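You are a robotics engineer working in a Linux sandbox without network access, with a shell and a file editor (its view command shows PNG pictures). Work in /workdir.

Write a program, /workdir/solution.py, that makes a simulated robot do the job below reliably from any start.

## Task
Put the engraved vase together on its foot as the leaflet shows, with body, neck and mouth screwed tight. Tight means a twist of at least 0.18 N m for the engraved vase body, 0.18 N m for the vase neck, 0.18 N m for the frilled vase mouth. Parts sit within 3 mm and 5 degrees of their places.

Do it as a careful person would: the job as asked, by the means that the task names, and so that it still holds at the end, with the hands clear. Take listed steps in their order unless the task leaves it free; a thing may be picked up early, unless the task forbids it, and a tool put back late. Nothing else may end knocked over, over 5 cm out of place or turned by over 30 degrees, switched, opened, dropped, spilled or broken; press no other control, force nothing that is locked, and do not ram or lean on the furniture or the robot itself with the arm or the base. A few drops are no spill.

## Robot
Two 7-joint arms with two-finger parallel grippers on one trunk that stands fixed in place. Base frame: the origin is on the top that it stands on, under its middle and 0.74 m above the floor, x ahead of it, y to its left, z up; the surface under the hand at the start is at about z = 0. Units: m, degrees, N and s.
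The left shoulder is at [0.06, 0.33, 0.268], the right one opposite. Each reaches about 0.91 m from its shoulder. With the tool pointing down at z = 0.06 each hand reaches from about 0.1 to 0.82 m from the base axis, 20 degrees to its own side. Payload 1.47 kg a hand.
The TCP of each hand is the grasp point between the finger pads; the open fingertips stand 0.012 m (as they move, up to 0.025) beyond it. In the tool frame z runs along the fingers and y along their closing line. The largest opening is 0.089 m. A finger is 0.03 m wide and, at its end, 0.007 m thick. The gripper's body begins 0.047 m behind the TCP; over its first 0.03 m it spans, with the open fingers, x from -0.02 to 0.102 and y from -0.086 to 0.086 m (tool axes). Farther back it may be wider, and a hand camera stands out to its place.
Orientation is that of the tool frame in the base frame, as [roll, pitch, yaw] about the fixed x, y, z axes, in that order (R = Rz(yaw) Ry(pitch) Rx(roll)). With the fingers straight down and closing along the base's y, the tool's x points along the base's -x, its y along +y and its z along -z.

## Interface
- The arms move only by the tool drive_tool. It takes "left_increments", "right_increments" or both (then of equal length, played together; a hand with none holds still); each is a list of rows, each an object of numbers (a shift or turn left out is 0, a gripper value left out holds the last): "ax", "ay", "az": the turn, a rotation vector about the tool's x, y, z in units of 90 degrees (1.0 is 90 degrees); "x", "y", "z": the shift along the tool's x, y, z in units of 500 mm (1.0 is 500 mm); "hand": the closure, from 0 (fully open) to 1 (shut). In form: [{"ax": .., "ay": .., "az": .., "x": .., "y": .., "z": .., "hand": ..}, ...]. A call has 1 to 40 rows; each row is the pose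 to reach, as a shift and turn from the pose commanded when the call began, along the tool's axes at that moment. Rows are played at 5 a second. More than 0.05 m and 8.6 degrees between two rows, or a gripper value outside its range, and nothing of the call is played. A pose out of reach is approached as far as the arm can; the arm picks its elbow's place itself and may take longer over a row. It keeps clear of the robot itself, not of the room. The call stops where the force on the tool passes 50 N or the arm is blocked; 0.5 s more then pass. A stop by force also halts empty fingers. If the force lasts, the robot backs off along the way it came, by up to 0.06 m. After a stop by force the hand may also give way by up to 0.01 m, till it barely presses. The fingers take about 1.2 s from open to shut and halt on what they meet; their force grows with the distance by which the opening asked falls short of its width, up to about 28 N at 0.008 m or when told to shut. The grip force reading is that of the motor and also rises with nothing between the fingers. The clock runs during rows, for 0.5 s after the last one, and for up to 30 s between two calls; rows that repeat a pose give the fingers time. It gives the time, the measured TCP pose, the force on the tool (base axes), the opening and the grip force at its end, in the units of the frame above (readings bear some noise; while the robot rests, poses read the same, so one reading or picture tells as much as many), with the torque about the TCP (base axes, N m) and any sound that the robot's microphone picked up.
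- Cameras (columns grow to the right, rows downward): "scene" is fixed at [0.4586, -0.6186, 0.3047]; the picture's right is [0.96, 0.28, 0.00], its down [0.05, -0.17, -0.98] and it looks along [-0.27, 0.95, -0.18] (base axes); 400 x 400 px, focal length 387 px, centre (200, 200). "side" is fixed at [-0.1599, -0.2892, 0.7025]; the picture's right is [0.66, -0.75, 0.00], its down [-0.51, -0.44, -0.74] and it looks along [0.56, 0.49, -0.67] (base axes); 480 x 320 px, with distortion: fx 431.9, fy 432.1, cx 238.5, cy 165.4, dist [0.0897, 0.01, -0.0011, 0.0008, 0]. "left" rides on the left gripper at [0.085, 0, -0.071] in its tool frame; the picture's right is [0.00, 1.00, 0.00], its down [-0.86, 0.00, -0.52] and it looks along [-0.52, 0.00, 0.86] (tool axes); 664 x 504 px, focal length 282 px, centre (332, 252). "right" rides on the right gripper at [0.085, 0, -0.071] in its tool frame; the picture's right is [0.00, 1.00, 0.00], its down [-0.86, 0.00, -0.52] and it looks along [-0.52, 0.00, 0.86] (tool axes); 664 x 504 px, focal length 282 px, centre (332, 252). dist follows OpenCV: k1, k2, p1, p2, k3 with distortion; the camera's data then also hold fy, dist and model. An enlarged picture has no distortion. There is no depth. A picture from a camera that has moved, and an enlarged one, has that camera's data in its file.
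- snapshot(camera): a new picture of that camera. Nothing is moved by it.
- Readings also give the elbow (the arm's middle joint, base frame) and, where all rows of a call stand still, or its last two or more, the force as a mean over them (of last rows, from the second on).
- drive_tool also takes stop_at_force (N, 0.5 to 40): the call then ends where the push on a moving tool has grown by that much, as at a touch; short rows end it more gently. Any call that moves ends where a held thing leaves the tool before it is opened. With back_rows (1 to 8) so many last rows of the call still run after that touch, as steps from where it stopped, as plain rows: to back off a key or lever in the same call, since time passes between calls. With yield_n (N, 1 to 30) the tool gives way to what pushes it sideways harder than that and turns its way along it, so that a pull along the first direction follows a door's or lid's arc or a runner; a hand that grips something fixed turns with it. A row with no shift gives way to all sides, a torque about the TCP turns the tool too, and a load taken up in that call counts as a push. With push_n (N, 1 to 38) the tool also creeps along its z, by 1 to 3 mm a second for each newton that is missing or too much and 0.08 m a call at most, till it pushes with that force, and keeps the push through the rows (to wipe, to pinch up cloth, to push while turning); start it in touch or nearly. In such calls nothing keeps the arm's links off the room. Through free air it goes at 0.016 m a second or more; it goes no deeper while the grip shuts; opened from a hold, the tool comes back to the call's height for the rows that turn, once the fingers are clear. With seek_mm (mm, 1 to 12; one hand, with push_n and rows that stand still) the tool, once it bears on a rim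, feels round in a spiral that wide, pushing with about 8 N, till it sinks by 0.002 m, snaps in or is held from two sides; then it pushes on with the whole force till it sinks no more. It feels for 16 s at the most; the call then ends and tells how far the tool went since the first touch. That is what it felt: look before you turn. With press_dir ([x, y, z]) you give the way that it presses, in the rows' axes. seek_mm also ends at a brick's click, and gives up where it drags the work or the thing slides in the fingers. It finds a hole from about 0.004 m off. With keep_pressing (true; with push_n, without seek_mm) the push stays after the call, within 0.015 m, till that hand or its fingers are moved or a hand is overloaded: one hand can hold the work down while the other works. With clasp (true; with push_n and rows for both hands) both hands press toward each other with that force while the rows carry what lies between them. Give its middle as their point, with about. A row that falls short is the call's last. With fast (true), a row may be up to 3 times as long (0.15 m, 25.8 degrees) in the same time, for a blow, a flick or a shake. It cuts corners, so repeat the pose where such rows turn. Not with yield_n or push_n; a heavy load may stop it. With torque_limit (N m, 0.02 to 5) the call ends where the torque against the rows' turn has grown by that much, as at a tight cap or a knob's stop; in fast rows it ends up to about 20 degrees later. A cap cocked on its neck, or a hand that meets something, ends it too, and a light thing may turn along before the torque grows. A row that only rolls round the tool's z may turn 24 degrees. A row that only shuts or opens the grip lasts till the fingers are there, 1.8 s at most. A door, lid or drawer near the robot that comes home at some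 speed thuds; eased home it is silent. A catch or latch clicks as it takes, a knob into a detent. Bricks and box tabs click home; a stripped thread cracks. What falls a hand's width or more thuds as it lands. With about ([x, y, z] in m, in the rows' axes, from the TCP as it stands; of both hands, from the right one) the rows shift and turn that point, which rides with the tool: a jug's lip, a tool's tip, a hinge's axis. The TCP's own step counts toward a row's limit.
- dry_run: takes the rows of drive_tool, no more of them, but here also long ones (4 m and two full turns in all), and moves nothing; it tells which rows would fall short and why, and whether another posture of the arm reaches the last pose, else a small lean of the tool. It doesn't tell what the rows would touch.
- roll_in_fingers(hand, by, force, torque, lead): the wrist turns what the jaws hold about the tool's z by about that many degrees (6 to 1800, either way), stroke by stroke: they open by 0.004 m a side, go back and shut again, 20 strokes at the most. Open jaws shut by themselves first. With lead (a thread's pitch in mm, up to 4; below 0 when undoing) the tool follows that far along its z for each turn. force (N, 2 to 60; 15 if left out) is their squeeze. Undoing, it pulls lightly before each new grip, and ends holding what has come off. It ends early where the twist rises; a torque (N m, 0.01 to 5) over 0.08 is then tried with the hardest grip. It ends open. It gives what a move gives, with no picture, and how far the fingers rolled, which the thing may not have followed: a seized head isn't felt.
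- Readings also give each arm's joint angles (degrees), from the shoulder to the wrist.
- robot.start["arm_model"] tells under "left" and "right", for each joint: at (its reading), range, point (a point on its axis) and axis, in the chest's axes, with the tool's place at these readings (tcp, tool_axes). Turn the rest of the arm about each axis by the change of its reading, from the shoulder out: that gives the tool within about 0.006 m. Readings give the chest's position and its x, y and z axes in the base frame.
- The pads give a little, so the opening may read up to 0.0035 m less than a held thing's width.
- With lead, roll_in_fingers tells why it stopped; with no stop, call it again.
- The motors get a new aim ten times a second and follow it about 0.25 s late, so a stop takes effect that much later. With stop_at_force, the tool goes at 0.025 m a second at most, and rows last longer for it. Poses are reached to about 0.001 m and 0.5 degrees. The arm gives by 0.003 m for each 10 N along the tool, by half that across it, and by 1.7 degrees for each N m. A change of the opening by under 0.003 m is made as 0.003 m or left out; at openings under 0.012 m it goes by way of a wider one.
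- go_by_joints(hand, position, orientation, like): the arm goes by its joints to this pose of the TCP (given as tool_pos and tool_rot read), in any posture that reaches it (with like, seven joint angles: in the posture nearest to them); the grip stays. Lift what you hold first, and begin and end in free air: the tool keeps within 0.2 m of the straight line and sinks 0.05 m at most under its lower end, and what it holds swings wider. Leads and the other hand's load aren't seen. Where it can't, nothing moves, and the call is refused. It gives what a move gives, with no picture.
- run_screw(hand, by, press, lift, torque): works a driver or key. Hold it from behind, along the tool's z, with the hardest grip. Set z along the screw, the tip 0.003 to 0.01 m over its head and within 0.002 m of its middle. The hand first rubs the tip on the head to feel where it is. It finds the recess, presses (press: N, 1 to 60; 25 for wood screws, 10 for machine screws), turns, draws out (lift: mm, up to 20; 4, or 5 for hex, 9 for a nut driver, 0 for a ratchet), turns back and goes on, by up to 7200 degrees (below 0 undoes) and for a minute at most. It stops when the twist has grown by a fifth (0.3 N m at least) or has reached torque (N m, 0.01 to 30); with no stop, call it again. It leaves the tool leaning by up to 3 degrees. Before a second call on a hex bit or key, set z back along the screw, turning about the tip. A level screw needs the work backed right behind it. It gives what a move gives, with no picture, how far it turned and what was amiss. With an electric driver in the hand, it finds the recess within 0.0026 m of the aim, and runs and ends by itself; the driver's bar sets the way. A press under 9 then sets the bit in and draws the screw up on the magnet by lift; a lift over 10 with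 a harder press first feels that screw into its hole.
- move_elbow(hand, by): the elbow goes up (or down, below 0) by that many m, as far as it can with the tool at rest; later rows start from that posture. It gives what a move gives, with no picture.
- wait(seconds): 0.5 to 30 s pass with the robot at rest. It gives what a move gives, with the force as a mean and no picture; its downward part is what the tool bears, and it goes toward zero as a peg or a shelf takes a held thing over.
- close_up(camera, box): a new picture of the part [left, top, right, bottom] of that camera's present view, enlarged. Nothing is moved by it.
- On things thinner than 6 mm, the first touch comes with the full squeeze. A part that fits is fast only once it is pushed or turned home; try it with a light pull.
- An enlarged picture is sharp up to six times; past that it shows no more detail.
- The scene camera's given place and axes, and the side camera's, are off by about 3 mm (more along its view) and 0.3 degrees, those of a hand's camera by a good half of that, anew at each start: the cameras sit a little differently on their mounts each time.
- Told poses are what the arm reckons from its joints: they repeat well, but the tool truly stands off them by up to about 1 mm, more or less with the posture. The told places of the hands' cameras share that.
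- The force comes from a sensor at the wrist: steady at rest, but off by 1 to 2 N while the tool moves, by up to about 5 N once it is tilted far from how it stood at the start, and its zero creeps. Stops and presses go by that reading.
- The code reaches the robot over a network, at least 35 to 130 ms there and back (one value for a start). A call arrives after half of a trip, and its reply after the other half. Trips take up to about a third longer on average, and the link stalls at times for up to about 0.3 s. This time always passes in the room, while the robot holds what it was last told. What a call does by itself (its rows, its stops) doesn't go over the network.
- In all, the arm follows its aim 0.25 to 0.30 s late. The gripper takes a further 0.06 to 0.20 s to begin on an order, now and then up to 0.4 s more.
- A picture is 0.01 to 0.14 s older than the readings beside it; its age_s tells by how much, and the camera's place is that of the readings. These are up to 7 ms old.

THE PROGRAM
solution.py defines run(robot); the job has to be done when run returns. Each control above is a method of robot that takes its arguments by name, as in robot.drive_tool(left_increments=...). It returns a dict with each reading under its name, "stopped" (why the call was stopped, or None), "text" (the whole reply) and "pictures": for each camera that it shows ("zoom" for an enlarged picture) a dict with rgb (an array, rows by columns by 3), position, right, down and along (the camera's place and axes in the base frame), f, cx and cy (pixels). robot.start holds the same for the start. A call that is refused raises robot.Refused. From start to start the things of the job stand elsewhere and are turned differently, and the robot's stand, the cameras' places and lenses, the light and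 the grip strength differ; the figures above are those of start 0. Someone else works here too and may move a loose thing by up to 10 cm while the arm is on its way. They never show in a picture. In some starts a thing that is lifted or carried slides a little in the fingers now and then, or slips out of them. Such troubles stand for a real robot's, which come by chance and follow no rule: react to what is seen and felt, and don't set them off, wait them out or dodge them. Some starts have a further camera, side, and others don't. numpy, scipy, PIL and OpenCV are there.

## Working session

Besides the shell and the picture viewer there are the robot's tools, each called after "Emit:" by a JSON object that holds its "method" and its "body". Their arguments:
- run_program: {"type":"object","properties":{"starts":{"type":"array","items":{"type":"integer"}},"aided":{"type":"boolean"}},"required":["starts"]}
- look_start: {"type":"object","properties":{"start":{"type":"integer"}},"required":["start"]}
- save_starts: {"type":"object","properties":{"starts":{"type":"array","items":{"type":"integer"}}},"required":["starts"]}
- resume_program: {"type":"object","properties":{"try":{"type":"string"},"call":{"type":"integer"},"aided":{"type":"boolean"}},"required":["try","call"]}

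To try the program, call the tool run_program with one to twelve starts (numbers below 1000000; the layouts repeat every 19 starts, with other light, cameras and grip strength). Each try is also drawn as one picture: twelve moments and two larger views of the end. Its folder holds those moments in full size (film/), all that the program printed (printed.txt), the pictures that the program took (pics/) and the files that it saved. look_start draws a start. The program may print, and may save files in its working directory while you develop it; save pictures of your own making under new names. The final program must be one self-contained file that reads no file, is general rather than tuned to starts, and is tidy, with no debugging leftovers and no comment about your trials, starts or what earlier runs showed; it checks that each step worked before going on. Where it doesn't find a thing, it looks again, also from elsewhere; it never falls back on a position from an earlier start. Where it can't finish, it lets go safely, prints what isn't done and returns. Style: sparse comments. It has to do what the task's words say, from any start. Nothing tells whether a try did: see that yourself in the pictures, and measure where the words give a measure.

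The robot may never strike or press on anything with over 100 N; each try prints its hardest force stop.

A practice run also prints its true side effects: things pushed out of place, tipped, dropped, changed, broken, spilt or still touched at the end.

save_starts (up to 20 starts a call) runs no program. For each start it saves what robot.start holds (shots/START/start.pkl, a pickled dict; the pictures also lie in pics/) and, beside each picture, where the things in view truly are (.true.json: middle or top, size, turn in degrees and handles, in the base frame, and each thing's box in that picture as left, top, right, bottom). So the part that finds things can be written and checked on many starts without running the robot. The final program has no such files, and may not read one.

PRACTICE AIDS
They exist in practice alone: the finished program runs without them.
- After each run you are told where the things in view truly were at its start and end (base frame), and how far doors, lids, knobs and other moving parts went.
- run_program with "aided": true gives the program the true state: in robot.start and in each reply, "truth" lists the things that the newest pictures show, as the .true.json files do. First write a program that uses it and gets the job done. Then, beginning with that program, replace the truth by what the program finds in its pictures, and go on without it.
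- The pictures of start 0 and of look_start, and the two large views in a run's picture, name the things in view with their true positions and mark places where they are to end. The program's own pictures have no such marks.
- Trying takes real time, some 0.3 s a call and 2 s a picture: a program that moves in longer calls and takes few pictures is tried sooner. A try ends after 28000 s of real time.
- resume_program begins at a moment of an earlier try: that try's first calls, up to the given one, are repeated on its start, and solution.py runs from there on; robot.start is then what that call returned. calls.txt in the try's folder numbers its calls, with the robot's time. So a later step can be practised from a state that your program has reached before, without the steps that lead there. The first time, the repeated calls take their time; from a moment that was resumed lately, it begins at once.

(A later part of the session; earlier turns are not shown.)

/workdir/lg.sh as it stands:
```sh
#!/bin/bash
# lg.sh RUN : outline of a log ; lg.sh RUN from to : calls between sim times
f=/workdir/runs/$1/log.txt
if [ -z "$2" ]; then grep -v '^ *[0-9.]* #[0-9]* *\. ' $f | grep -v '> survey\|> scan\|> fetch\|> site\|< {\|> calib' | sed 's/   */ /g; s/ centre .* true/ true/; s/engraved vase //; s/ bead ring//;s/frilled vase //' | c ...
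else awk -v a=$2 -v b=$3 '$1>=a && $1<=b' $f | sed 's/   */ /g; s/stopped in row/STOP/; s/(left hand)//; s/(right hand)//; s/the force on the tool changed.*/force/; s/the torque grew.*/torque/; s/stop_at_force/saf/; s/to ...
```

```bash
cd /workdir && W=260 ./lg.sh 019_start0 235 372; cat src/d_arm.py
```

```text
 235.9 #157 . l n6 d=[0. 0. 0.] az=-110.4 -> [258.1 -71. 205.8] [179.9,0.2,66.8] j7=-130 F=[-0.2,0.0,0.0] T=[0.01,-0.03,0.0] w=88.8 g=0.0 
 235.9 #158 [22] look_down engraved vase body ([258.9 -70.7 31.2] [-0.002 0.001 1. ]) [0.31,0.32,0.39] centre [258.8 -70.6 109.2] true ([0.258,-0.07,0.109],-126.0,0) 
 235.9 #158 > screw_home left engraved vase body ([258.9 -70.7 31.2] [-0.002 0.001 1. ])
 238.3 #159 . l n1 d=[ 0.6 0.4 -0. ] az=-0.0 w=75 -> [259.2 -70.7 206.2] [-179.8,-0.2,66.5] j7=-130 F=[-0.2,0.3,0.0] T=[-0.03,-0.03,-0.01] w=76.0 g=0.0 
 241.9 #160 . l n15 d=[-0.3 -0.3 59.7] az=0.0 {'saf': 5} -> [258.6 -70.5 146.4] [-179.7,-0.2,66.5] j7=-130 F=[-0.2,0.2,0.1] T=[-0.01,-0.02,0.01] w=76.0 g=0.0 
 243.3 #161 . l n1 d=[0. 0. 0.] az=0.0 w=45 -> [258.3 -70.5 146.5] [-179.8,-0.2,66.5] j7=-130 F=[-1.1,0.8,0.0] T=[-0.03,-0.01,0.0] w=57.2 g=28.0 
 247.7 #162 . l n18 d=[0. 0. 0.] az=260.0 {'push_n': 6} -> [260.2 -71.1 145.3] [-180.0,0.2,166.8] j7=129 F=[0.6,3.0,6.6] T=[0.08,0.05,0.03] w=57.2 g=27.7 
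 248.5 #163 . l n1 d=[-0. 0.6 -1.9] az=0.0 -> [260.3 -70.9 145.3] [-179.9,0.2,166.6] j7=129 F=[0.5,1.2,2.8] T=[-0.02,-0.01,0.0] w=57.2 g=28.2 
 249.7 #164 . l n1 d=[0. 0. 0.] az=0.0 w=75 -> [259.2 -70.2 143.4] [179.7,0.0,166.6] j7=129 F=[-0.1,0.2,0.0] T=[-0.02,-0.02,0.01] w=75.1 g=0.0 
 250.5 #165 . l n1 d=[ 0. 0. -4.] az=0.0 -> [259. -69.9 147.2] [179.7,0.0,166.7] j7=129 F=[0.0,0.1,-0.2] T=[-0.01,0.0,0.0] w=75.1 g=0.1 
 253.8 #166 . l n13 d=[0. 0. 0.] az=-258.9 -> [258.7 -70. 147.4] [-180.0,-0.1,65.8] j7=-130 F=[-0.2,0.2,0.0] T=[-0.01,-0.03,0.0] w=75.1 g=0.0 
 254.6 #167 . l n1 d=[-0.4 1.8 -0. ] az=0.0 w=75 -> [260.2 -71.4 147.8] [-180.0,-0.1,65.5] j7=-130 F=[-0.1,0.0,-0.1] T=[0.01,0.0,0.0] w=75.1 g=0.0 
 255.4 #168 . l n1 d=[ 0.3 -0.1 2.4] az=0.0 {'saf': 5} -> [259.9 -70.8 145.3] [-180.0,-0.1,65.5] j7=-130 F=[0.1,0.0,0.1] T=[0.0,0.02,0.0] w=75.1 g=0.2 
 256.9 #169 . l n1 d=[0. 0. 0.] az=0.0 w=45 -> [260.1 -71.1 145.3] [-180.0,-0.1,65.5] j7=-130 F=[0.5,-0.3,0.4] T=[-0.01,0.02,0.01] w=56.8 g=27.6 
 261.2 #170 . l n18 d=[0. 0. 0.] az=260.0 {'push_n': 6} -> [261.6 -71.3 144.3] [-179.9,0.0,165.6] j7=130 F=[0.4,1.9,5.5] T=[-0.02,0.04,0.02] w=56.8 g=27.9 
 262.0 #171 . l n1 d=[ 0. 0.4 -1.6] az=0.0 -> [261.5 -71.1 144.3] [-179.9,0.1,165.6] j7=130 F=[1.1,0.7,3.3] T=[-0.06,0.03,0.0] w=56.8 g=28.0 
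 263.4 #172 . l n1 d=[0. 0. 0.] az=0.0 w=75 -> [260.2 -70.5 142.2] [179.7,-0.1,165.6] j7=130 F=[-0.1,0.3,0.0] T=[-0.04,-0.02,0.01] w=75.1 g=0.0 
 264.3 #173 . l n1 d=[ 0. 0. -4.] az=0.0 -> [260.1 -70.3 146.5] [179.7,-0.1,165.6] j7=130 F=[0.0,0.2,0.0] T=[-0.02,0.0,0.01] w=75.1 g=0.0 
 267.6 #174 . l n13 d=[0. 0. 0.] az=-259.8 -> [259.9 -70.2 146.4] [-179.8,0.1,65.3] j7=-129 F=[-0.3,0.1,0.0] T=[-0.01,-0.04,0.01] w=75.1 g=0.2 
 268.4 #175 . l n1 d=[-0.3 2. -0. ] az=-0.0 w=75 -> [261.7 -72.3 146.4] [179.8,-0.3,65.5] j7=-130 F=[-0.1,0.1,-0.1] T=[0.0,-0.02,0.0] w=75.1 g=0.1 
 269.2 #176 . l n1 d=[ 0.9 -0.5 2.1] az=0.0 {'saf': 5} -> [261.6 -70.8 144.4] [179.8,-0.3,65.5] j7=-130 F=[0.0,0.1,-0.4] T=[0.0,0.0,0.0] w=75.1 g=0.1 
 270.7 #177 . l n1 d=[0. 0. 0.] az=0.0 w=45 -> [261.4 -70.7 144.5] [179.8,-0.3,65.4] j7=-130 F=[-1.1,0.5,0.0] T=[-0.01,-0.05,0.0] w=56.8 g=27.8 
 274.9 #178 . l n18 d=[0. 0. 0.] az=260.0 {'push_n': 6} -> [263.2 -72. 143.2] [179.9,0.3,165.5] j7=129 F=[1.3,-0.5,4.2] T=[-0.08,0.05,0.02] w=56.8 g=27.2 
 275.7 #179 . l n1 d=[-0.3 -0. -1.4] az=0.0 -> [263. -71.8 143.2] [-180.0,0.4,165.5] j7=129 F=[1.9,-1.6,2.4] T=[-0.13,-0.01,0.01] w=56.8 g=28.1 
 277.0 #180 . l n1 d=[0. 0. 0.] az=0.0 w=75 -> [262.8 -71. 141.1] [179.5,0.1,165.6] j7=129 F=[-0.1,0.2,-0.1] T=[-0.01,0.0,0.01] w=75.1 g=0.0 
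 277.8 #181 . l n1 d=[-0. 0. -4.] az=0.0 -> [262.6 -71. 145.2] [179.5,0.2,165.6] j7=129 F=[-0.1,0.1,-0.1] T=[0.0,-0.02,0.0] w=75.1 g=0.1 
 281.0 #182 . l n13 d=[0. 0. 0.] az=-259.2 -> [261.5 -70.6 145. ] [180.0,-0.1,65.0] j7=-129 F=[0.2,0.2,0.0] T=[-0.01,0.03,0.0] w=75.1 g=0.1 
 281.9 #183 . l n1 d=[-0.6 2.1 -0. ] az=0.0 w=75 -> [264. -72. 144.8] [180.0,-0.1,64.7] j7=-129 F=[0.0,0.3,-0.2] T=[-0.05,0.01,0.0] w=75.1 g=0.1 
 282.7 #184 . l n1 d=[-0.3 -0.7 1.5] az=0.0 {'saf': 5} -> [262.9 -72.5 143.6] [180.0,-0.1,64.7] j7=-129 F=[-0.2,0.1,0.0] T=[0.0,-0.02,0.0] w=75.1 g=0.1 
 284.1 #185 . l n1 d=[0. 0. 0.] az=0.0 w=45 -> [262.9 -72.5 143.7] [180.0,-0.1,64.7] j7=-129 F=[-0.1,0.0,0.2] T=[-0.01,-0.03,0.0] w=56.8 g=28.3 
 285.7 #186 . l n5 d=[0. 0. 0.] az=70.0 {'push_n': 6} -> [263. -72.3 143.4] [-179.7,-0.3,-5.5] j7=-60 F=[-2.0,2.6,6.3] T=[0.04,-0.01,0.02] w=56.8 g=27.9 
 286.6 #187 . l n1 d=[-0.4 -0.5 -1.9] az=0.0 -> [263.1 -72.1 143.8] [-179.8,-0.3,-5.6] j7=-60 F=[-0.3,-1.2,1.7] T=[-0.02,-0.01,0.0] w=56.8 g=28.2 
 287.8 #188 . l n1 d=[0. 0. 0.] az=0.0 w=75 -> [262.9 -71.5 142.9] [-179.8,-0.3,-5.6] j7=-60 F=[0.0,0.0,-0.2] T=[0.0,0.01,0.0] w=75.1 g=0.0 
 288.6 #189 . l n1 d=[ 0. -0. -4.] az=0.0 -> [262.9 -71.5 147.1] [-179.8,-0.3,-5.6] j7=-59 F=[0.0,0.1,-0.4] T=[0.01,0.0,0.0] w=75.1 g=0.0 
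 290.1 #190 . l n4 d=[0. 0. 0.] az=-70.8 -> [262.9 -71.4 146.9] [179.9,-0.1,65.7] j7=-130 F=[0.0,0.3,-0.2] T=[-0.03,0.0,0.0] w=75.1 g=0.0 
 290.9 #191 . l n1 d=[-0.8 0.5 -0. ] az=0.0 w=75 -> [263.1 -72.3 146.9] [179.9,-0.1,65.4] j7=-130 F=[-0.1,0.0,0.0] T=[0.01,-0.01,0.0] w=75.1 g=0.1 
 292.1 #192 . l n3 d=[-0.1 -0.1 8.3] az=0.0 {'saf': 5} -> [262.1 -72.6 138. ] [180.0,-0.1,65.4] j7=-130 F=[-0.3,0.1,-0.2] T=[0.0,-0.04,0.0] w=75.1 g=0.1 
 293.7 #193 . l n1 d=[0. 0. 0.] az=0.0 w=45 -> [262.8 -73.1 138.6] [180.0,-0.1,65.4] j7=-130 F=[1.1,-0.6,0.9] T=[0.0,0.0,0.01] w=56.8 g=28.0 
 294.6 #194 . l n1 d=[-0. 0.3 2. ] az=0.0 -> [263. -73.2 138.5] [-179.9,-0.1,65.4] j7=-130 F=[0.1,1.2,4.3] T=[0.04,0.05,0.01] w=56.8 g=28.4 
 295.4 #195 . l n1 d=[ 0.2 -0.2 2. ] az=-0.0 -> [263. -73.2 138.5] [-179.9,-0.1,65.4] j7=-130 F=[-0.6,1.1,8.0] T=[0.15,0.11,0.02] w=56.8 g=27.6 
 296.2 #196 . l n1 d=[ 0.2 -0.4 2. ] az=-0.0 -> [263.1 -73.4 138.3] [179.9,0.0,65.4] j7=-130 F=[-1.4,2.7,11.4] T=[0.01,0.06,0.01] w=56.8 g=28.2 
 297.1 #197 . l n1 d=[ 0.5 -0.8 2. ] az=0.0 -> [263.2 -73.5 138.2] [179.6,0.1,65.4] j7=-130 F=[-1.8,2.8,14.7] T=[0.0,-0.02,0.04] w=56.8 g=28.1 
 297.9 #198 . l n1 d=[ 0.6 -1. 2. ] az=0.0 -> [262.9 -73.3 137.7] [179.8,0.1,65.4] j7=-130 F=[0.3,-0.3,14.0] T=[-0.04,-0.09,0.01] w=56.8 g=27.7 
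 298.7 #199 . l n1 d=[ 0.1 -0. 2. ] az=0.0 -> [262.9 -73.3 137.7] [179.9,0.0,65.4] j7=-130 F=[-0.5,1.7,18.8] T=[0.04,-0.02,0.01] w=56.8 g=28.0 
 299.5 #200 . l n1 d=[ 0.4 -0.3 2. ] az=0.0 -> [262.9 -73.6 137.7] [179.9,-0.1,65.4] j7=-130 F=[-1.6,4.3,23.0] T=[-0.11,0.11,0.0] w=56.8 g=28.4 
 300.4 #201 . l n1 d=[ 1.1 -0.9 2. ] az=0.0 -> [263. -73.5 137.6] [179.8,0.0,65.3] j7=-130 F=[-2.7,2.0,25.7] T=[-0.06,0.15,0.03] w=56.8 g=28.3 
 301.2 #202 . l n1 d=[ 0.4 -0.9 1.2] az=-0.1 -> [262.9 -73.4 137.6] [179.8,0.0,65.3] j7=-130 F=[-0.8,0.4,26.4] T=[0.02,0.16,0.0] w=56.8 g=28.1 
 302.0 #203 . l n1 d=[ 0.2 -0.3 1. ] az=-0.1 -> [263. -73.5 137.6] [179.9,0.0,65.3] j7=-130 F=[-1.6,1.9,28.2] T=[-0.12,-0.06,0.02] w=56.8 g=28.3 
 303.4 #204 . l n40 d=[0. 0. 0.3] az=80.0 {'tl': 0.06} -> [262.2 -72.7 137.8] [-179.9,-0.1,61.0] j7=-126 F=[-1.1,2.3,2.3] T=[0.04,0.03,-0.02] w=56.8 g=27.6 STOP 4 : torque
 303.4 #204 > draw_tight left 0.0
 304.4 #205 . l n2 d=[0. 0. 0.] az=2.0 -> [262.9 -73.5 137.7] [-179.8,-0.3,59.2] j7=-124 F=[-0.4,1.8,0.1] T=[0.1,-0.04,0.03] w=56.8 g=27.5 
 305.4 #206 . l n2 d=[0. 0. 0.] az=2.0 -> [263.4 -73.4 137.6] [179.9,-0.2,57.2] j7=-122 F=[0.5,2.1,0.0] T=[0.07,-0.04,0.0] w=56.8 g=27.9 
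 306.5 #207 . l n2 d=[0. 0. 0.] az=2.0 -> [263.2 -73.8 137.6] [179.8,0.0,54.9] j7=-120 F=[0.7,0.3,-0.3] T=[-0.03,-0.07,0.04] w=56.8 g=27.9 
 307.5 #208 . l n2 d=[0. 0. 0.] az=2.0 -> [263.1 -73.9 137.5] [179.9,0.0,53.0] j7=-118 F=[-0.1,0.1,-0.1] T=[-0.02,-0.02,0.06] w=56.8 g=28.1 
 308.5 #209 . l n2 d=[0. 0. 0.] az=2.0 -> [263.1 -73.9 137.5] [179.9,0.0,51.1] j7=-116 F=[0.0,0.1,-0.2] T=[-0.01,-0.01,0.04] w=56.8 g=28.2 
 309.6 #210 . l n2 d=[0. 0. 0.] az=2.0 -> [263. -73.8 137.5] [179.9,0.0,49.3] j7=-114 F=[0.0,0.3,-0.2] T=[-0.02,-0.01,0.05] w=56.8 g=28.4 
 318.2 #211 . l n40 d=[0. 0. 0.3] az=80.0 {'tl': 0.06} -> [263. -73.6 137.5] [-179.8,-0.2,-30.8] j7=-35 F=[0.1,-0.1,-0.3] T=[0.0,-0.01,0.08] w=56.8 g=28.5 
 326.8 #212 . l n40 d=[0. 0. 0.3] az=80.0 {'tl': 0.06} -> [263.2 -73. 137.4] [-179.7,0.1,-110.7] j7=45 F=[0.8,0.6,2.7] T=[0.09,-0.31,0.06] w=56.8 g=28.1 
 328.2 #213 . l n1 d=[0. 0. 0.] az=0.0 w=75 -> [262.5 -73.4 137.5] [179.8,-0.4,-111.3] j7=46 F=[1.0,1.2,3.6] T=[-0.06,0.04,0.01] w=75.1 g=0.0 
 329.1 #214 . l n1 d=[ 0. 0. -4.] az=0.0 -> [262.7 -73.8 140.7] [-179.9,0.0,-110.8] j7=45 F=[-0.2,0.3,-0.1] T=[-0.03,-0.02,0.0] w=75.1 g=0.2 
 331.5 #215 . l n9 d=[0. 0. 0.] az=-175.3 -> [262.7 -73.4 140.5] [-180.0,0.1,64.4] j7=-129 F=[0.2,0.2,-0.4] T=[-0.01,0.03,0.01] w=75.1 g=0.0 
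 332.3 #216 . l n1 d=[ 0.6 0.3 -0. ] az=-0.0 w=75 -> [262.9 -73.5 140.8] [180.0,0.1,64.2] j7=-129 F=[0.0,0.1,-0.3] T=[0.0,0.01,0.01] w=75.1 g=0.0 
 333.2 #217 . l n1 d=[0.6 0.1 3.1] az=0.0 {'saf': 5} -> [264.2 -73.1 137.7] [180.0,0.1,64.2] j7=-129 F=[-0.2,0.2,-0.2] T=[-0.01,-0.02,0.01] w=75.1 g=0.1 
 334.6 #218 . l n1 d=[0. 0. 0.] az=0.0 w=45 -> [263.8 -73. 137.9] [180.0,0.1,64.1] j7=-129 F=[-1.4,0.8,0.6] T=[-0.05,-0.05,0.0] w=56.8 g=27.0 
 335.4 #219 . l n1 d=[ 0. -0.3 2. ] az=0.0 -> [263.9 -73.1 137.9] [180.0,0.1,64.2] j7=-129 F=[-1.9,2.2,4.2] T=[0.02,0.01,0.0] w=56.8 g=28.2 
 336.2 #220 . l n1 d=[ 0.3 -0.6 2. ] az=0.1 -> [263.7 -73. 137.8] [179.9,0.2,64.2] j7=-129 F=[-2.4,2.2,7.7] T=[0.03,0.01,0.01] w=56.8 g=28.4 
 337.1 #221 . l n1 d=[ 0.2 -0.5 2. ] az=0.1 -> [263.8 -73.2 137.8] [179.9,0.3,64.1] j7=-129 F=[-1.9,2.8,10.7] T=[-0.03,0.07,-0.04] w=56.8 g=27.6 
 337.9 #222 . l n1 d=[ 0.5 -0.6 2. ] az=0.0 -> [263.9 -73.4 137.7] [179.8,0.2,64.1] j7=-129 F=[-1.9,4.0,14.4] T=[-0.03,0.04,-0.01] w=56.8 g=27.8 
 338.7 #223 . l n1 d=[ 0.9 -0.9 2. ] az=0.0 -> [263.7 -73.2 137.4] [179.7,0.2,64.1] j7=-129 F=[-1.4,2.7,16.9] T=[-0.2,0.09,0.0] w=56.8 g=27.9 
 339.6 #224 . l n1 d=[ 0.6 -0.4 2. ] az=0.0 -> [263.9 -73.1 137.4] [179.7,0.2,64.1] j7=-129 F=[-3.1,2.0,20.3] T=[-0.13,0.14,0.03] w=56.8 g=28.3 
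 340.6 #225 . l n1 d=[ 0.1 -0.8 2. ] az=0.0 -> [264. -73.2 137.4] [179.8,0.2,64.1] j7=-129 F=[-2.4,3.1,23.6] T=[-0.25,-0.07,0.01] w=56.8 g=28.0 
 341.4 #226 . l n1 d=[ 0.4 -0.9 1.9] az=0.0 -> [264. -73.3 137.4] [179.7,0.2,64.1] j7=-129 F=[-1.4,3.6,25.0] T=[-0.21,-0.06,-0.01] w=56.8 g=28.2 
 342.3 #227 . l n1 d=[ 0.7 -0.8 1.4] az=0.0 -> [263.9 -73.3 137.4] [179.7,0.2,64.1] j7=-129 F=[-1.2,1.7,27.4] T=[-0.36,-0.1,0.0] w=56.8 g=28.1 
 343.1 #228 . l n1 d=[ 0.4 -0.5 0.7] az=0.0 -> [263.9 -73.3 137.4] [179.7,0.2,64.1] j7=-129 F=[-1.1,1.5,27.3] T=[-0.33,-0.1,-0.01] w=56.8 g=27.4 
 343.9 #229 . l n1 d=[ 0.4 -0.5 0.7] az=0.0 -> [264.1 -73.3 137.4] [179.8,0.2,64.1] j7=-129 F=[-1.5,0.8,27.8] T=[-0.49,-0.38,0.0] w=56.8 g=28.7 
 344.7 #230 . l n1 d=[ 0.1 -0.7 0.6] az=0.0 -> [264. -73.2 137.4] [179.8,0.2,64.1] j7=-129 F=[0.3,-0.3,28.5] T=[-0.44,-0.35,-0.02] w=56.8 g=27.7 
 345.7 #231 . l n40 d=[0. 0. 0.3] az=80.0 {'tl': 0.06} -> [263.9 -72.7 137.5] [180.0,0.0,63.8] j7=-129 F=[-1.3,2.5,1.7] T=[0.06,0.0,0.0] w=56.8 g=28.4 STOP 2 : torque
 345.7 #231 > draw_tight left 0.01
 346.7 #232 . l n2 d=[0. 0. 0.] az=2.0 -> [264.4 -73. 137.4] [179.7,0.1,61.9] j7=-127 F=[0.2,2.4,0.1] T=[0.12,-0.04,0.02] w=56.8 g=27.9 
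 347.8 #233 . l n2 d=[0. 0. 0.] az=2.0 -> [264.6 -73.6 137.6] [179.6,0.1,60.0] j7=-125 F=[0.5,0.3,-0.2] T=[-0.03,-0.03,0.03] w=56.8 g=27.8 
 348.8 #234 . l n2 d=[0. 0. 0.] az=2.0 -> [263.8 -73.6 137.6] [179.5,0.3,57.7] j7=-123 F=[0.2,-1.5,-0.2] T=[-0.04,-0.03,0.03] w=56.8 g=27.9 
 349.8 #235 . l n2 d=[0. 0. 0.] az=2.0 -> [263.7 -73.5 137.5] [179.7,0.2,55.7] j7=-121 F=[-0.8,0.3,0.5] T=[-0.03,-0.01,0.02] w=56.8 g=28.0 
 350.8 #236 . l n2 d=[0. 0. 0.] az=2.0 -> [263.9 -73.4 137.5] [179.7,0.2,54.1] j7=-119 F=[0.1,0.4,0.0] T=[-0.02,-0.02,0.02] w=56.8 g=28.0 
 351.9 #237 . l n2 d=[0. 0. 0.] az=2.0 -> [263.9 -73.5 137.5] [179.7,0.2,51.9] j7=-117 F=[-0.3,0.0,-0.1] T=[0.0,-0.03,0.08] w=56.8 g=27.3 
 360.5 #238 . l n40 d=[0. 0. 0.3] az=80.0 {'tl': 0.06} -> [263.3 -73.4 137.5] [179.9,0.0,-28.1] j7=-37 F=[-1.8,0.4,0.4] T=[0.16,0.07,0.04] w=56.8 g=27.6 
 368.0 #239 . l n40 d=[0. 0. 0.3] az=80.0 {'tl': 0.06} -> [263.7 -72.8 137.5] [-179.8,0.0,-73.9] j7=8 F=[0.2,-0.4,-0.1] T=[0.02,-0.03,-0.01] w=56.8 g=28.1 STOP 24 : torque
 368.0 #239 > draw_tight left 0.01
 369.0 #240 . l n2 d=[0. 0. 0.] az=2.0 -> [263.5 -72.7 137.5] [-179.8,0.0,-75.6] j7=10 F=[-0.3,0.2,-0.2] T=[-0.03,-0.02,0.07] w=56.8 g=27.8 
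 370.1 #241 . l n2 d=[0. 0. 0.] az=2.0 -> [263.5 -72.6 137.5] [-179.8,0.0,-77.6] j7=12 F=[-0.2,0.3,-0.2] T=[-0.03,-0.02,0.07] w=56.8 g=27.0 
 371.1 #242 . l n2 d=[0. 0. 0.] az=2.0 -> [263.5 -72.6 137.5] [-179.8,0.0,-79.7] j7=14 F=[-0.1,0.1,-0.2] T=[-0.02,0.0,0.05] w=56.8 g=28.1 


# ---------------------------------------------------------------- room and arms

class Trouble(Exception):
    """A step that did not work out."""


class NoWay(Trouble):
    """A move that was not begun."""


class VaseGone(Trouble):
    """The vase is not where it was last seen."""


class Room:
    """What the arms have to keep clear of."""

    STAND = [((0, 0, 0), (0, 0, 0.05), 0.058), ((0.05, 0, 0.098), (-0.11, 0, 0.098), 0.032),
             ((-0.01, 0, 0.1), (-0.17, 0, 0.75), 0.028)]

    def __init__(self):
        self.poses = {}
        self.vase = FOOT
        self.leaflet = (np.array([0.48, 0.1, 0.0]), heading(0), 0.5)

    def built_up_to(self, part):
        self.poses[BUILT[part]] = self.poses.pop(self.vase)
        self.vase = BUILT[part]

    def leaflet_distance(self, points):
        edge, back, half = self.leaflet
        d = points - edge
        slope = 0.85 * (d @ back) - 0.52 * d[..., 2]
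        out = np.stack([-slope, np.abs(d @ np.cross(UP, back)) - half, d[..., 2] - 0.27, -(d @ back)], -1)
        return np.maximum(out.max(-1), np.linalg.norm(np.maximum(out[..., :3], 0), axis=-1) * 0.8 + np.minimum(out.max(-1), 0))

    def distance(self, points, skip=()):
        """Distance to everything but the table and the arms."""
        edge, back, half = self.leaflet
        beside_leaflet = np.maximum(np.maximum(0.59 - points[..., 0], points[..., 2] - 0.45),
                                    half + 0.05 - np.abs((points - edge) @ np.cross(UP, back)))
        d = np.minimum(np.minimum(self.leaflet_distance(points), beside_leaflet), 0.76 - points[..., 0])
        for a, b, r in self.STAND:
            d = np.minimum(d, segment_distance(points, np.array(a, float), np.array(b, float)) - r)
        for part, pose in self.poses.items():
            if part not in skip:
                d = np.minimum(d, part.distance(points, pose))
        return d


class Arm:
    def __init__(self, cell, name):
        self.cell, self.name = cell, name
        start = cell.robot.start
        self.chain = Chain(start["arm_model"][name], np.array(start["chest position"]))
        self.base = self.chain.shoulder * [1, 1, 0]
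        self.park = np.radians([55 * np.sign(self.base[1]) * self.chain.sense, -20, 0, 135, 0, 50, 0])
        self.held = self.in_hand = self.held_width = None
        self.way_out = None
        self.eye = Eye(self)

    def read(self, key):
        return self.cell.state[f"{self.name}_{key}"]

    @property
    def other(self):
        return self.cell.arms[OTHER[self.name]]

    @property
    def q(self):
        return np.radians(self.read("joint angles"))

    @property
    def p(self):
        return np.array(self.read("tool_pos"))

    @property
    def R(self):
        return Rotation.from_euler("xyz", self.read("tool_rot"), degrees=True).as_matrix()

    @property
    def width(self):
        return self.read("grip_width")

    def tool_balls(self, width=None):
        balls = hand_balls(self.width if width is None else width)
        return np.vstack([balls, self.held.balls(self.in_hand)]) if self.held else balls

    def clearance(self, q, tool=None, skip=(), table=True, beside=None):
        """The least gap, for each posture, to the room, the other arm and the arm itself."""
        centres, radii = self.chain.balls(q, self.tool_balls() if tool is None else tool)
        gap = self.cell.room.distance(centres, skip) - radii
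        gap = np.minimum(gap, centres[..., 2] - radii + (0 if table else 0.03) * (radii < 0.01))
        for arm, first, radius in ((self, 7, 0.046), (self.other, 0, 0.048)):
            part = centres[:, first:]
            column = np.minimum(segment_distance(part, arm.base, arm.base + 0.25 * UP) - radius,
                                np.hypot(np.maximum(np.linalg.norm(part[..., :2] - arm.base[:2], axis=-1) - 0.064, 0),
                                         np.maximum(part[..., 2] - 0.012, 0)))
            gap[:, first:] = np.minimum(gap[:, first:], column - radii[first:])
        gap = gap.min(1)
        for near, far, slack in ((slice(0, 3), slice(9, None), 0.03), (slice(4, 8), slice(12, None), 0.025)):
            apart = np.linalg.norm(centres[:, near, None] - centres[:, None, far], axis=-1)
            gap = np.minimum(gap, (apart - radii[near, None] - radii[far]).min((1, 2)) + slack)
        theirs, their_radii = self.other.chain.balls(self.other.q if beside is None else beside, HAND_HULL)
        apart = np.linalg.norm(centres[:, :, None] - theirs[0], axis=-1)
        return np.minimum(gap, (apart - radii[:, None] - their_radii - 0.025 * (their_radii > 0.05)).min((1, 2)))

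    def plan(self, targets, back=0.0, tool=None, skip=(), least=0.003, beside=None):
        """Ways to reach targets (p, R, cost) from back (m) along the tool: (cost, index, posture there), best first."""
        tool = self.tool_balls() if tool is None else tool
        beside = self.other.park if beside is None else beside
        index = [i for i, (p, R, _) in enumerate(targets) if length(p - self.chain.shoulder) < 0.95
                 and (self.cell.room.distance(p + tool[:, :3] @ R.T, skip) - tool[:, 3]).min() > least]
        if not index:
            return []
        seeds = [self.chain.seeds(*targets[i][:2]) for i in index]
        index = np.repeat(index, len(seeds[0]))
        p, R, cost = (np.array([targets[i][k] for i in index], float) for k in range(3))
        q, ok = self.chain.solve(p, R, np.concatenate(seeds))
        if not ok.any():
            return []
        index, p, R, cost, q = (v[ok] for v in (index, p, R, cost, q))
        trail, ok = self.track(q, [(p - d * R[:, :, 2], R) for d in np.linspace(0, back, 1 + int(np.ceil(back / 0.035)))])
        gap = np.min([self.clearance(q, tool, skip, False, beside) for q in trail.transpose(1, 0, 2)], 0)
        cost += np.maximum(self.chain.strain(trail[:, 0]), self.chain.strain(trail[:, -1]))
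        cost += 150 * np.maximum(0, 0.015 - gap)
        return [(cost[k], index[k], trail[k, -1]) for k in np.argsort(cost) if ok[k] and gap[k] > least]

    def take_up(self, ways, alone=True):
        """Travels to the first of the planned ways that it can get to, and gives its index."""
        if ways and alone:
            self.other.retire()
        ways = sorted(ways, key=lambda way: way[0] + 0.05 * length(way[2] - self.q))
        trouble = NoWay(f"out of the {self.name} arm's reach")
        tried = []
        for _, index, q in ways:
            if len(tried) < 6 and all(np.abs(q - other).max() > 0.3 for other in tried):
                tried.append(q)
                try:
                    self.travel(q)
                    return index
                except NoWay as error:
                    trouble = error
        raise trouble

    def retire(self):
        if np.abs(self.q - self.park).max() > 0.2:
            self.travel(self.park)

    def track(self, q, poses):
        """Follows poses from the postures q, as drive_tool would. Gives all postures met and who got through."""
        trail, alive = [], np.ones(len(q), bool)
        for p, R in poses:
            moved, ok = self.chain.solve(p, R, q, 10)
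            alive &= ok & (np.abs(moved - q).max(1) < 0.6) & (self.chain.room(moved) > 0.04)
            q = moved
            trail.append(q)
        return np.stack(trail, 1), alive

    def route(self, goal):
        """Joint-space corners of a clear way to the goal."""
        start = self.q
        ends = self.clearance(np.array([start, goal]))

        def clear(a, b):
            qs = np.linspace(a, b, 2 + int(np.abs(b - a).max() / 0.04))
            need = np.minimum(0.03, np.minimum(ends[0] - 0.002 + 0.04 * np.abs(qs - start).max(1),
                                               ends[1] - 0.002 + 0.04 * np.abs(qs - goal).max(1)))
            return bool((self.clearance(qs) >= need).all())

        if clear(start, goal):
            return [goal]
        random = np.random.default_rng(int(1000 * self.cell.state["time"]))
        trees = [[[start]], [[goal]]]
        for i in range(600):
            mine, theirs = trees[i % 2], trees[1 - i % 2]
            aim = start + random.random() * (goal - start) + random.normal(0, 0.2 + i / 600, 7)
            aim = np.clip(aim, self.chain.limits[:, 0] + 0.06, self.chain.limits[:, 1] - 0.06)
            branch = min(mine, key=lambda b: length(b[-1] - aim))
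            aim = branch[-1] + (aim - branch[-1]) * min(1, 0.9 / length(aim - branch[-1]))
            if not clear(branch[-1], aim):
                continue
            mine.append(branch + [aim])
            facing = min(theirs, key=lambda b: length(b[-1] - aim))
            if clear(aim, facing[-1]):
                way = (mine[-1] + facing[::-1])[::1 if i % 2 == 0 else -1]
                corners, k = [], 0
                while k < len(way) - 1:
                    k = next(j for j in range(len(way) - 1, k, -1) if j == k + 1 or clear(way[k], way[j]))
                    corners.append(way[k])
                return corners
        raise NoWay(f"no clear way for the {self.name} arm")

    def travel(self, goal):
        """Goes by the joints to a posture, in legs short enough to be run as planned."""
        for corner in self.route(goal):
            start = self.q
            for legs in range(1, 9):
                p = self.chain.forward(np.linspace(start, corner, 6 * legs + 1))[0]
                runs = [p[6 * i:6 * i + 7] for i in range(legs)]
                if all(segment_distance(run, run[0], run[-1]).max() < 0.07
                       and run[:, 2].min() > min(run[0, 2], run[-1, 2]) - 0.02 for run in runs):
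                    break
            for q in np.linspace(start, corner, legs + 1)[1:]:
                if np.abs(q - self.q).max() < 0.002:
                    continue
                p, R = (v[0] for v in self.chain.forward(q)[:2])
                self.cell.call("go_by_joints", hand=self.name, position=p.tolist(), like=np.degrees(q).tolist(),
                               orientation=Rotation.from_matrix(R).as_euler("xyz", degrees=True).tolist())
                if length(self.p - p) > 0.01:
                    raise Trouble(f"the {self.name} arm stopped on its way: {self.cell.state['stopped']}")

    def rows(self, shift, spin=(0, 0, 0), step=0.03, swing=7.0, width=None):
        """Rows for a straight shift (m) and turn (degrees) in the tool's axes."""
        n = int(np.clip(np.ceil(max(length(shift) / step, length(spin) / swing)), 1, 40))
        move = np.r_[np.asarray(shift) / 0.5, np.asarray(spin) / 90]
        rows = [dict(zip(("x", "y", "z", "ax", "ay", "az"), (move * (i + 1) / n).tolist())) for i in range(n)]
        if width is not None:
            for row in rows:
                row["hand"] = float(np.clip(1 - width / FULL, 0, 1))
        return rows

    def drive(self, rows, **options):
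        return self.cell.call("drive_tool", **{f"{self.name}_increments": rows}, **options)

    def line(self, p, R=None, step=0.03, width=None, **options):
        spin = np.zeros(3) if R is None else Rotation.from_matrix(self.R.T @ R).as_rotvec(degrees=True)
        return self.drive(self.rows(self.R.T @ (p - self.p), spin, step, width=width), **options)

    @property
    def wound(self):
        """The wrist's roll about the tool's z, in degrees from the middle of its range."""
        return self.chain.roll_sense * np.degrees(self.q[6])

    def roll(self, degrees, swing=20.0, advance=0.0, **options):
        return self.drive(self.rows((0, 0, advance), (0, 0, degrees), swing=swing), **options)

    def wind(self, degrees, **options):
        if abs(degrees - self.wound) > 3:
            self.roll(degrees - self.wound, **options)

    def jaws(self, width):
        self.drive(self.rows((0, 0, 0), width=width))
        return self.width

    def back_out(self):
        """Opens, unless it carries a part, and draws back from among the things."""
        if self.way_out:
            (opening, distance), self.way_out = self.way_out, None
            if not self.held:
                self.jaws(opening)
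            self.line(self.p - distance * self.R[:, 2])


class Cell:
    """The robot, its latest readings and what is known of the room."""

    def __init__(self, robot):
        self.robot, self.state = robot, dict(robot.start)
        self.room = Room()
        self.arms = {name: Arm(self, name) for name in HANDS}
        self.overviews = []
        self.turn_left = 0

    def call(self, control, **arguments):
        try:
            reply = getattr(self.robot, control)(**arguments)
        except self.robot.Refused as refusal:
            raise NoWay(f"{control} was refused: {refusal}") from None
        self.state.update(reply)
        for arm in self.arms.values():
            if arm.held and (arm.width < arm.held_width - 0.005 or "left the tool" in (reply["stopped"] or "")):
                part, arm.held = arm.held, None
                self.room.poses[part] = part.at_rest(arm.in_hand.out_of(arm.p, arm.R).p)
                raise Trouble(f"the {part.name} slipped out of the fingers")
        return reply
```

```bash
cd /workdir && ./lg.sh 019_start4 | grep -n -B3 -A2 "sit in" | cut -c1-250 | head -60; ./lg.sh 019_start8 | grep -n -B3 -A2 "sit in" | cut -c1-250 | head -50; cat src/h_hand.py
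```

```text
15- 107.1 #77 > shift body 
16- 107.1 #77 > pick left body 
17- 118.5 #83 [8] look_at body ([288.9 255.6 17.6] [0.688 0.72 0.096]) [0.52] true ([0.342, 0.312, 0.025], 151.0, 85) 
18: 126.2 #89 !! look_in_hand Trouble('the body does not sit in the fingers as it should') 
19- 126.2 #89 [9] look_in_hand body ([303. 275.9 66.6] [0.7 0.701 0.138]) [0.16, 0.14, 0.2] true ([0.358, 0.33, 0.076], 176.0, 73) in hand ([-51.5 0.2 54.2] [ 0.762 0.005 -0
20: 126.2 #89 > recover body the engraved vase body does not sit in the fingers as it sho
21- 127.9 #90 > lay_aside left
22- 127.9 #90 > put_down left 
--
25- 146.6 #101 > shift body 
26- 146.6 #101 > pick left body 
27- 154.8 #104 [11] look_at body ([393.7 387.5 17.6] [ 0.392 -0.915 0.096]) [0.55] true ([0.424, 0.315, 0.025], -132.0, 85) 
28: 162.5 #110 !! look_in_hand Trouble('the body does not sit in the fingers as it should') 
29- 162.5 #110 [12] look_in_hand body ([403.4 367.8 70.8] [ 0.388 -0.916 0.097]) [0.23, 0.1, 0.23] true ([0.433, 0.294, 0.077], -118.0, 80) in hand ([-52. 0.4 54.5] [ 0.764 
30: 162.5 #110 > recover body the engraved vase body does not sit in the fingers as it sho
31- 164.3 #111 > lay_aside left
32- 164.3 #111 > put_down left 
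33: 168.8 #114 !! look_in_hand Trouble('the body does not sit in the fingers as it should') 
34- 168.8 #114 [13] look_in_hand body ([454.1 400. 45.1] [-0.026 0.001 1. ]) [0.2, 0.22, 0.22] true ([0.45, 0.397, 0.125], -102.0, 7) in hand ([-52. 0.4 54.5] [ 0.764 -0. -0
35- 185.0 #124 > put_on body
16- 120.9 #83 > shift body 
17- 120.9 #83 > pick left body 
18- 131.3 #89 [9] look_at body ([281.2 327.1 17.9] [-0.126 0.987 0.095]) [0.49] true ([0.271, 0.404, 0.025], -157.0, 85) 
19: 138.9 #95 !! look_in_hand Trouble('the body does not sit in the fingers as it should') 
20- 138.9 #95 [10] look_in_hand body ([281.8 348.4 77.9] [-0.157 0.985 0.072]) [0.08, 0.1, 0.14] true ([0.268, 0.429, 0.074], -119.0, 63) in hand ([-51.6 0.2 53.7] [ 0.767 -
21: 138.9 #95 > recover body the engraved vase body does not sit in the fingers as it sho
22- 141.5 #96 > lay_aside left
23- 141.5 #96 > put_down left 
24: 146.2 #98 !! look_in_hand Trouble('the body does not sit in the fingers as it should') 
25- 146.2 #98 [11] look_in_hand body ([393.5 439.3 43. ] [-0.048 0.051 0.998]) [0.12, 0.14, 0.14] true ([0.384, 0.452, 0.126], -80.0, 23) in hand ([-51.6 0.2 53.7] [ 0.767 -
26- 158.4 #109 > put_on body
--
35- 184.4 #127 > shift body 
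36- 184.4 #127 > pick left body 
37- 197.1 #130 [14] look_at body ([390.7 406.9 18. ] [ 0.397 -0.913 0.095]) [0.49] true ([0.422, 0.334, 0.025], 1.0, 85) 
38: 204.7 #136 !! look_in_hand Trouble('the body does not sit in the fingers as it should') 
39- 204.7 #136 [15] look_in_hand body ([404.9 388.8 68.7] [ 0.361 -0.923 0.13 ]) [0.16, 0.15, 0.22] true ([0.431, 0.312, 0.076], -31.0, 73) in hand ([-51.5 0.6 54.2] [ 0.768
40: 204.7 #136 > recover body the engraved vase body does not sit in the fingers as it sho
41- 206.4 #137 > lay_aside left
42- 206.4 #137 > put_down left 
43: 211.0 #140 !! look_in_hand Trouble('the body does not sit in the fingers as it should') 
44- 211.0 #140 [16] look_in_hand body ([410.5 339.8 44.8] [-0.037 0.021 0.999]) [0.16, 0.16, 0.19] true ([0.404, 0.336, 0.125], -78.0, 12) in hand ([-51.5 0.6 54.2] [ 0.768 
45- 226.9 #151 > put_on body


# ---------------------------------------------------------------- taking and putting down

HOVER = 0.07
# The leans to a part's axis at which it is taken, by its tilt of rest.
LEANS = {**{(part, 0): (15, 30) for part in PARTS}, (BODY, 0): (50, 65), (BODY, 84.7): (50, 60, 70),
         (NECK, 99.9): (45, 50, 55, 60), (MOUTH, 66.9): (25, 40, 55)}


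class Grip:
    """A way to hold a part: its pose in the tool frame, and its width between the pads."""

    def __init__(self, part, pose, width, cost=0.0):
        self.part, self.pose, self.width, self.cost = part, pose, width, cost
        self.opening = min(FULL, max(width + 0.022, 2 * part.radius + 0.012))

    @classmethod
    def from_above(cls, part):
        height, width = TOP_GRIP[part]
        return cls(part, Pose((0, 0, height + fingertip(width)), -UP), width)

    @classmethod
    def slanted(cls, part, pose, lean, side, to_stand=True):
        """The surest hold, at a lean to the part's axis, that keeps the fingers off the table."""
        axis = np.array([side * np.sin(np.radians(lean)), 0, -np.cos(np.radians(lean))])
        heights, deepest = HOLDS[part]
        best = None
        for height in heights:
            width = 2 * part.radius_at(height)
            stands = [(height, np.radians(-lean))] * to_stand
            if pose.axis[2] < 0.9:
                stands.append((pose.at(height)[2], np.radians(angle(pose.axis, UP) - lean)))
            for aside in np.linspace(-0.01, 0.01, 11):
                depth = min(deepest, *((z - 0.002 - 0.015 * abs(np.sin(t)) + aside * np.sin(t)) / np.cos(t) for z, t in stands))
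                merit = min(depth, 0.015 - abs(aside)) - 0.01 * abs(aside)
                grip = cls(part, Pose((side * aside, 0, fingertip(width) - depth) - height * axis, axis), width)
                palm = np.array([ball for ball in hand_balls(width) if ball[2] < -0.035])
                if (best is None or merit > best[0]) and (part.distance(palm[:, :3], grip.pose) - palm[:, 3]).min() > 0.005:
                    best = merit, grip
        if best is None or best[0] < 0.001:
            return None
        best[1].cost = 0.01 * lean + 150 * max(0, min(deepest, 0.006) - best[0])
        return best[1]

    def tool(self, pose, roll):
        """The tool's pose for the part's, rolled about the part's axis."""
        R = frame(pose.axis, UP if pose.axis[2] < 0.9 else heading(0)) @ turn(UP, roll)
        R = R @ frame(self.pose.axis, -UP if self.pose.axis[2] > -0.999 else heading(0)).T
        return pose.p - R @ self.pose.p, R


def takes(arm, pose, grips):
    """The ways to take a resting part with the grips: (cost, (grip, roll), posture), best first."""
    ways = []
    for grip in grips:
        rolls = range(-180, 180, 20) if pose.axis[2] > 0.9 else range(-30, 31, 15) if grip.part is BODY else [0]
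        targets = [(*grip.tool(pose, roll), grip.cost + (pose.axis[2] < 0.9) * abs(roll) / 40) for roll in rolls]
        ways += [(cost, (grip, rolls[i]), q)
                 for cost, i, q in arm.plan(targets, HOVER, hand_balls(grip.opening), [grip.part])]
    return sorted(ways, key=lambda way: way[0])


def by_cost(ways_of):
    """The arms with their ways, the one with the cheapest way first."""
    return sorted(ways_of.items(), key=lambda item: item[1][0][0] if item[1] else np.inf)


def overhead(arm, spot, low, high, width=FULL, skip=(), least=0.003):
    """The ways to point down over a spot, free to roll and to sink from high to low."""
    out = bearing(spot - arm.base)
    targets = [(spot * [1, 1, 0] + low * UP, downward(out + aside), 0) for aside in (0, -60, 60)]
    return arm.plan(targets, high - low, rolled_balls(width), skip, least)


def calibrate(arm):
    """Measures how the hand's camera sits, by rolling the wrist over a standing part."""
    room = arm.cell.room
    for part in (REEDED, WIDE, SMALL, room.vase, SHOULDER):
        if arm.eye.calibrated:
            return
        pose = room.poses.get(part)
        ways = pose and overhead(arm, pose.p, part.height + 0.05, part.height + 0.15)
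        if not ways:
            continue
        arm.jaws(FULL)
        arm.take_up(ways)
        pose = look_at(arm, part)
        rounds = []
        for height, rolls in ((0.15, (-110, 0, 110)), (0.05, (110, 0, -110))):
            arm.line(pose.at(part.height + height))
            rounds.append([])
            for roll in rolls:
                arm.wind(roll)
                rounds[-1].append(arm.eye.at(part, pose, 0.012))
        arm.line(pose.at(part.height + 0.12))
        arm.eye.calibrate(rounds, part, pose)
    if not arm.eye.calibrated:
        raise Trouble(f"the {arm.name} camera's seat could not be measured")


def look_at(arm, part):
    """The pose of a part on the table, from a close picture."""
    room = arm.cell.room
    pose = room.poses[part]
    tilt = part.rest_tilt(pose)
    screens = [(other, at) for other, at in room.poses.items() if other is not part and length(at.p - pose.p) < 0.2]
    pose, score = settle(arm.eye.at(part, pose, 0.012), part, tilt, pose, 0.012, screens)
    if score < 0.3:
        raise (VaseGone if part is room.vase else Trouble)(f"the {part.name} is not where it was")
    return part.at_rest(pose.at(part.height / 2), tilt, bearing(pose.axis))


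def look_in_hand(arm):
    """Measures how the held part sits in the fingers: about as it did, or slid and swung."""
    part = arm.held
    view = arm.eye.at(part, arm.in_hand.out_of(arm.p, arm.R), 0.012)
    guess = arm.in_hand.out_of(*view.tool)
    z = view.tool[1][:, 2]
    steady = near(guess, 0.003, 0.3)
    pose, score = fit([view], part, guess, lambda new: np.r_[steady(new), (new.p - guess.p) @ z / 0.0002], 0.003)
    for start in (guess, Sweep(view, guess.p, 1800, 0.01).slide(part, guess)[0]):
        slid, slid_score = fit([view], part, start, near(start, 0.005, 5), 0.004)
        if slid_score > 1.15 * score:
            pose, score = slid, slid_score
    if score < 0.25:
        raise Trouble(f"the {part.name} does not sit in the fingers as it should")
    arm.in_hand = pose.into(*view.tool)


def push(arm, goal, force, step=0.001):
    """Goes straight to goal, unless something holds against that with about this force."""
    for _ in range(6):
        before = arm.p
        if not arm.line(goal, step=step, stop_at_force=force)["stopped"] or length(arm.p - before) < 0.0015:
            break


def pick(arm, part, ways):
    """Takes a part up by one of the ways. Tells whether the arm could get there."""
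    room = arm.cell.room
    arm.jaws(ways[0][1][0].opening)
    try:
        grip, roll = arm.take_up(ways)
    except NoWay:
        return False
    for _ in range(3):
        before, room.poses[part] = room.poses[part], look_at(arm, part)
        p, R = grip.tool(room.poses[part], roll)
        if length(room.poses[part].p - before.p) < 0.002:
            break
        arm.line(p - HOVER * R[:, 2], R)
    arm.way_out = grip.opening, HOVER
    arm.line(p - 0.05 * R[:, 2], R, width=grip.opening)
    push(arm, p, 5, 0.004)
    if length(arm.p - p) > 0.003:
        raise Trouble(f"the fingers met something on their way to the {part.name}")
    if not -0.006 < arm.jaws(grip.width - 0.012) - grip.width < 0.008:
        raise Trouble(f"the fingers missed the {part.name}")
    arm.held, arm.in_hand, arm.held_width = part, room.poses.pop(part).into(arm.p, arm.R), arm.width
    arm.line(arm.p + 0.02 * UP)
    arm.line(arm.p - 0.04 * arm.R[:, 2])
    look_in_hand(arm)
    arm.way_out = None
    return True


def tool_for(arm, pose):
    """The nearest tool pose that brings the held part to a pose."""
    R = align(arm.R @ arm.in_hand.axis, pose.axis) @ arm.R
    return pose.p - R @ arm.in_hand.p, R


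def free_spots(cell, part, start, arms):
    """Clear places on the table, handy for the arms and not far from start: (place, cost), best first."""
    room = cell.room
    grid = np.array([(x, y, 0.0) for x in np.arange(0.12, 0.5, 0.015) for y in np.arange(-0.36, 0.58, 0.015)])
    gap = np.min([room.distance(grid + height * UP, [part]) for height in (0.004, 0.02, 0.1)], 0) - part.radius
    cost = 30 * np.maximum(0, 0.08 - gap) + np.linalg.norm(grid - start * [1, 1, 0], axis=1) + 100 * (gap < 0.02)
    if part is not room.vase and room.vase in room.poses:
        cost += 15 * np.maximum(0, 0.18 - np.linalg.norm(grid - room.poses[room.vase].p, axis=1))
    for arm in cell.arms.values():
        cost += 15 * np.maximum(0, 0.24 - np.linalg.norm(grid - arm.base, axis=1))
    for group in arms:
        cost += 15 * np.min([np.maximum(0, abs(np.linalg.norm(grid - arm.base, axis=1) - 0.44) - 0.1) for arm in group], 0)
    spots = []
    for i in np.argsort(cost):
        if cost[i] < 100 and len(spots) < 8 and all(length(grid[i] - spot) > 0.06 for spot, _ in spots):
            spots.append((grid[i], cost[i]))
    return spots


def landings(arm, grip, rests):
    """The ways to bring a part, held with a grip, to one of the rests (pose, roll, cost)."""
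    targets = [(*grip.tool(pose, roll), cost) for pose, roll, cost in rests]
    tool = np.vstack([hand_balls(grip.opening), grip.part.balls(grip.pose)])
    return [(cost, rests[i][0], q) for cost, i, q in arm.plan(targets, HOVER, tool, [grip.part])]


def standing(spots):
    return [(Pose(spot), roll, cost) for spot, cost in spots for roll in range(0, 360, 30)]


def put_down(arm, rests):
    part = arm.held
    grip = Grip(part, arm.in_hand, arm.held_width)
    pose = arm.take_up(landings(arm, grip, rests))
    look_in_hand(arm)
    p, R = tool_for(arm, pose)
    arm.way_out = grip.opening, HOVER + 0.01
    arm.line(p + 0.03 * UP, R)
    push(arm, p + 0.005 * UP, 4, 0.003)
    push(arm, p - 0.004 * UP, 3, 0.0006)
    if arm.p[2] > p[2] + 0.004:
        raise Trouble(f"something is in the way where the {part.name} is to stand")
    arm.cell.room.poses[part], arm.held = pose, None
    arm.back_out()


def slanted_grips(part, pose):
    leans = LEANS.get((part, part.rest_tilt(pose)), ())
    return [grip for lean in leans for side in (1, -1) if (grip := Grip.slanted(part, pose, lean, side))]


def handy_rests(cell, part, tilt, spots):
    """Poses on the spots from which a lying part is easily stood up: (pose, cost)."""
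    rests = [(part.at_rest(spot, tilt, yaw), cost) for spot, cost in spots for yaw in range(0, 360, 30)]
    costs = {}
    for grip in slanted_grips(part, rests[0][0])[:2]:
        targets = [(*grip.tool(pose, 0), cost) for pose, cost in rests]
        for arm in cell.arms.values():
            for cost, i, _ in arm.plan(targets, HOVER, hand_balls(grip.opening), [part], 0.01):
                costs[i] = min(cost, costs.get(i, cost))
    return [(rests[i][0], costs[i]) for i in sorted(costs, key=costs.get)[:30]]


def carry(cell, part, grips, rests):
    """Moves a part to one of the rests, which depend on the grip's roll. Tells whether a hand could."""
    pose = cell.room.poses[part]
    options = [(ways, arm) for grip in grips for arm in cell.arms.values() if (ways := takes(arm, pose, [grip]))]
    for ways, arm in sorted(options, key=lambda option: option[0][0][0]):
        grip, roll = ways[0][1]
        if landings(arm, grip, rests(roll)) and pick(arm, part, ways):
            put_down(arm, rests(roll))
            return True
    return False


def shift(cell, part, spots):
    """Stands a part upright on one of the spots; a part that lies awkwardly is only laid down better."""
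    pose = cell.room.poses[part]
    tilt = part.rest_tilt(pose)
    if carry(cell, part, slanted_grips(part, pose) + [Grip.from_above(part)] * (tilt == 0), lambda _: standing(spots)):
        return
    if 10 < tilt < 170 and spots:
        rests = handy_rests(cell, part, tilt, spots)
        grips = [Grip.slanted(part, pose, tilt + aslant, side, False) for aslant in (0, -25, 25) for side in (1, -1)]
        if carry(cell, part, [grip for grip in grips if grip], lambda roll: [(at, roll, cost) for at, cost in rests]):
            return
    raise Trouble(f"no hand can take the {part.name} as it lies")


def fetch(cell, part, arms):
    """Has one of the arms take a part from above, and gives that arm."""
    for _ in range(4):
        pose = cell.room.poses[part]
        if part.rest_tilt(pose) == 0:
            for arm, ways in by_cost({arm: takes(arm, pose, [Grip.from_above(part)]) for arm in arms}):
                if ways and pick(arm, part, ways):
                    return arm
        shift(cell, part, free_spots(cell, part, pose.at(part.height / 2), [arms]))
    raise Trouble(f"no place was found to take the {part.name} from")
```

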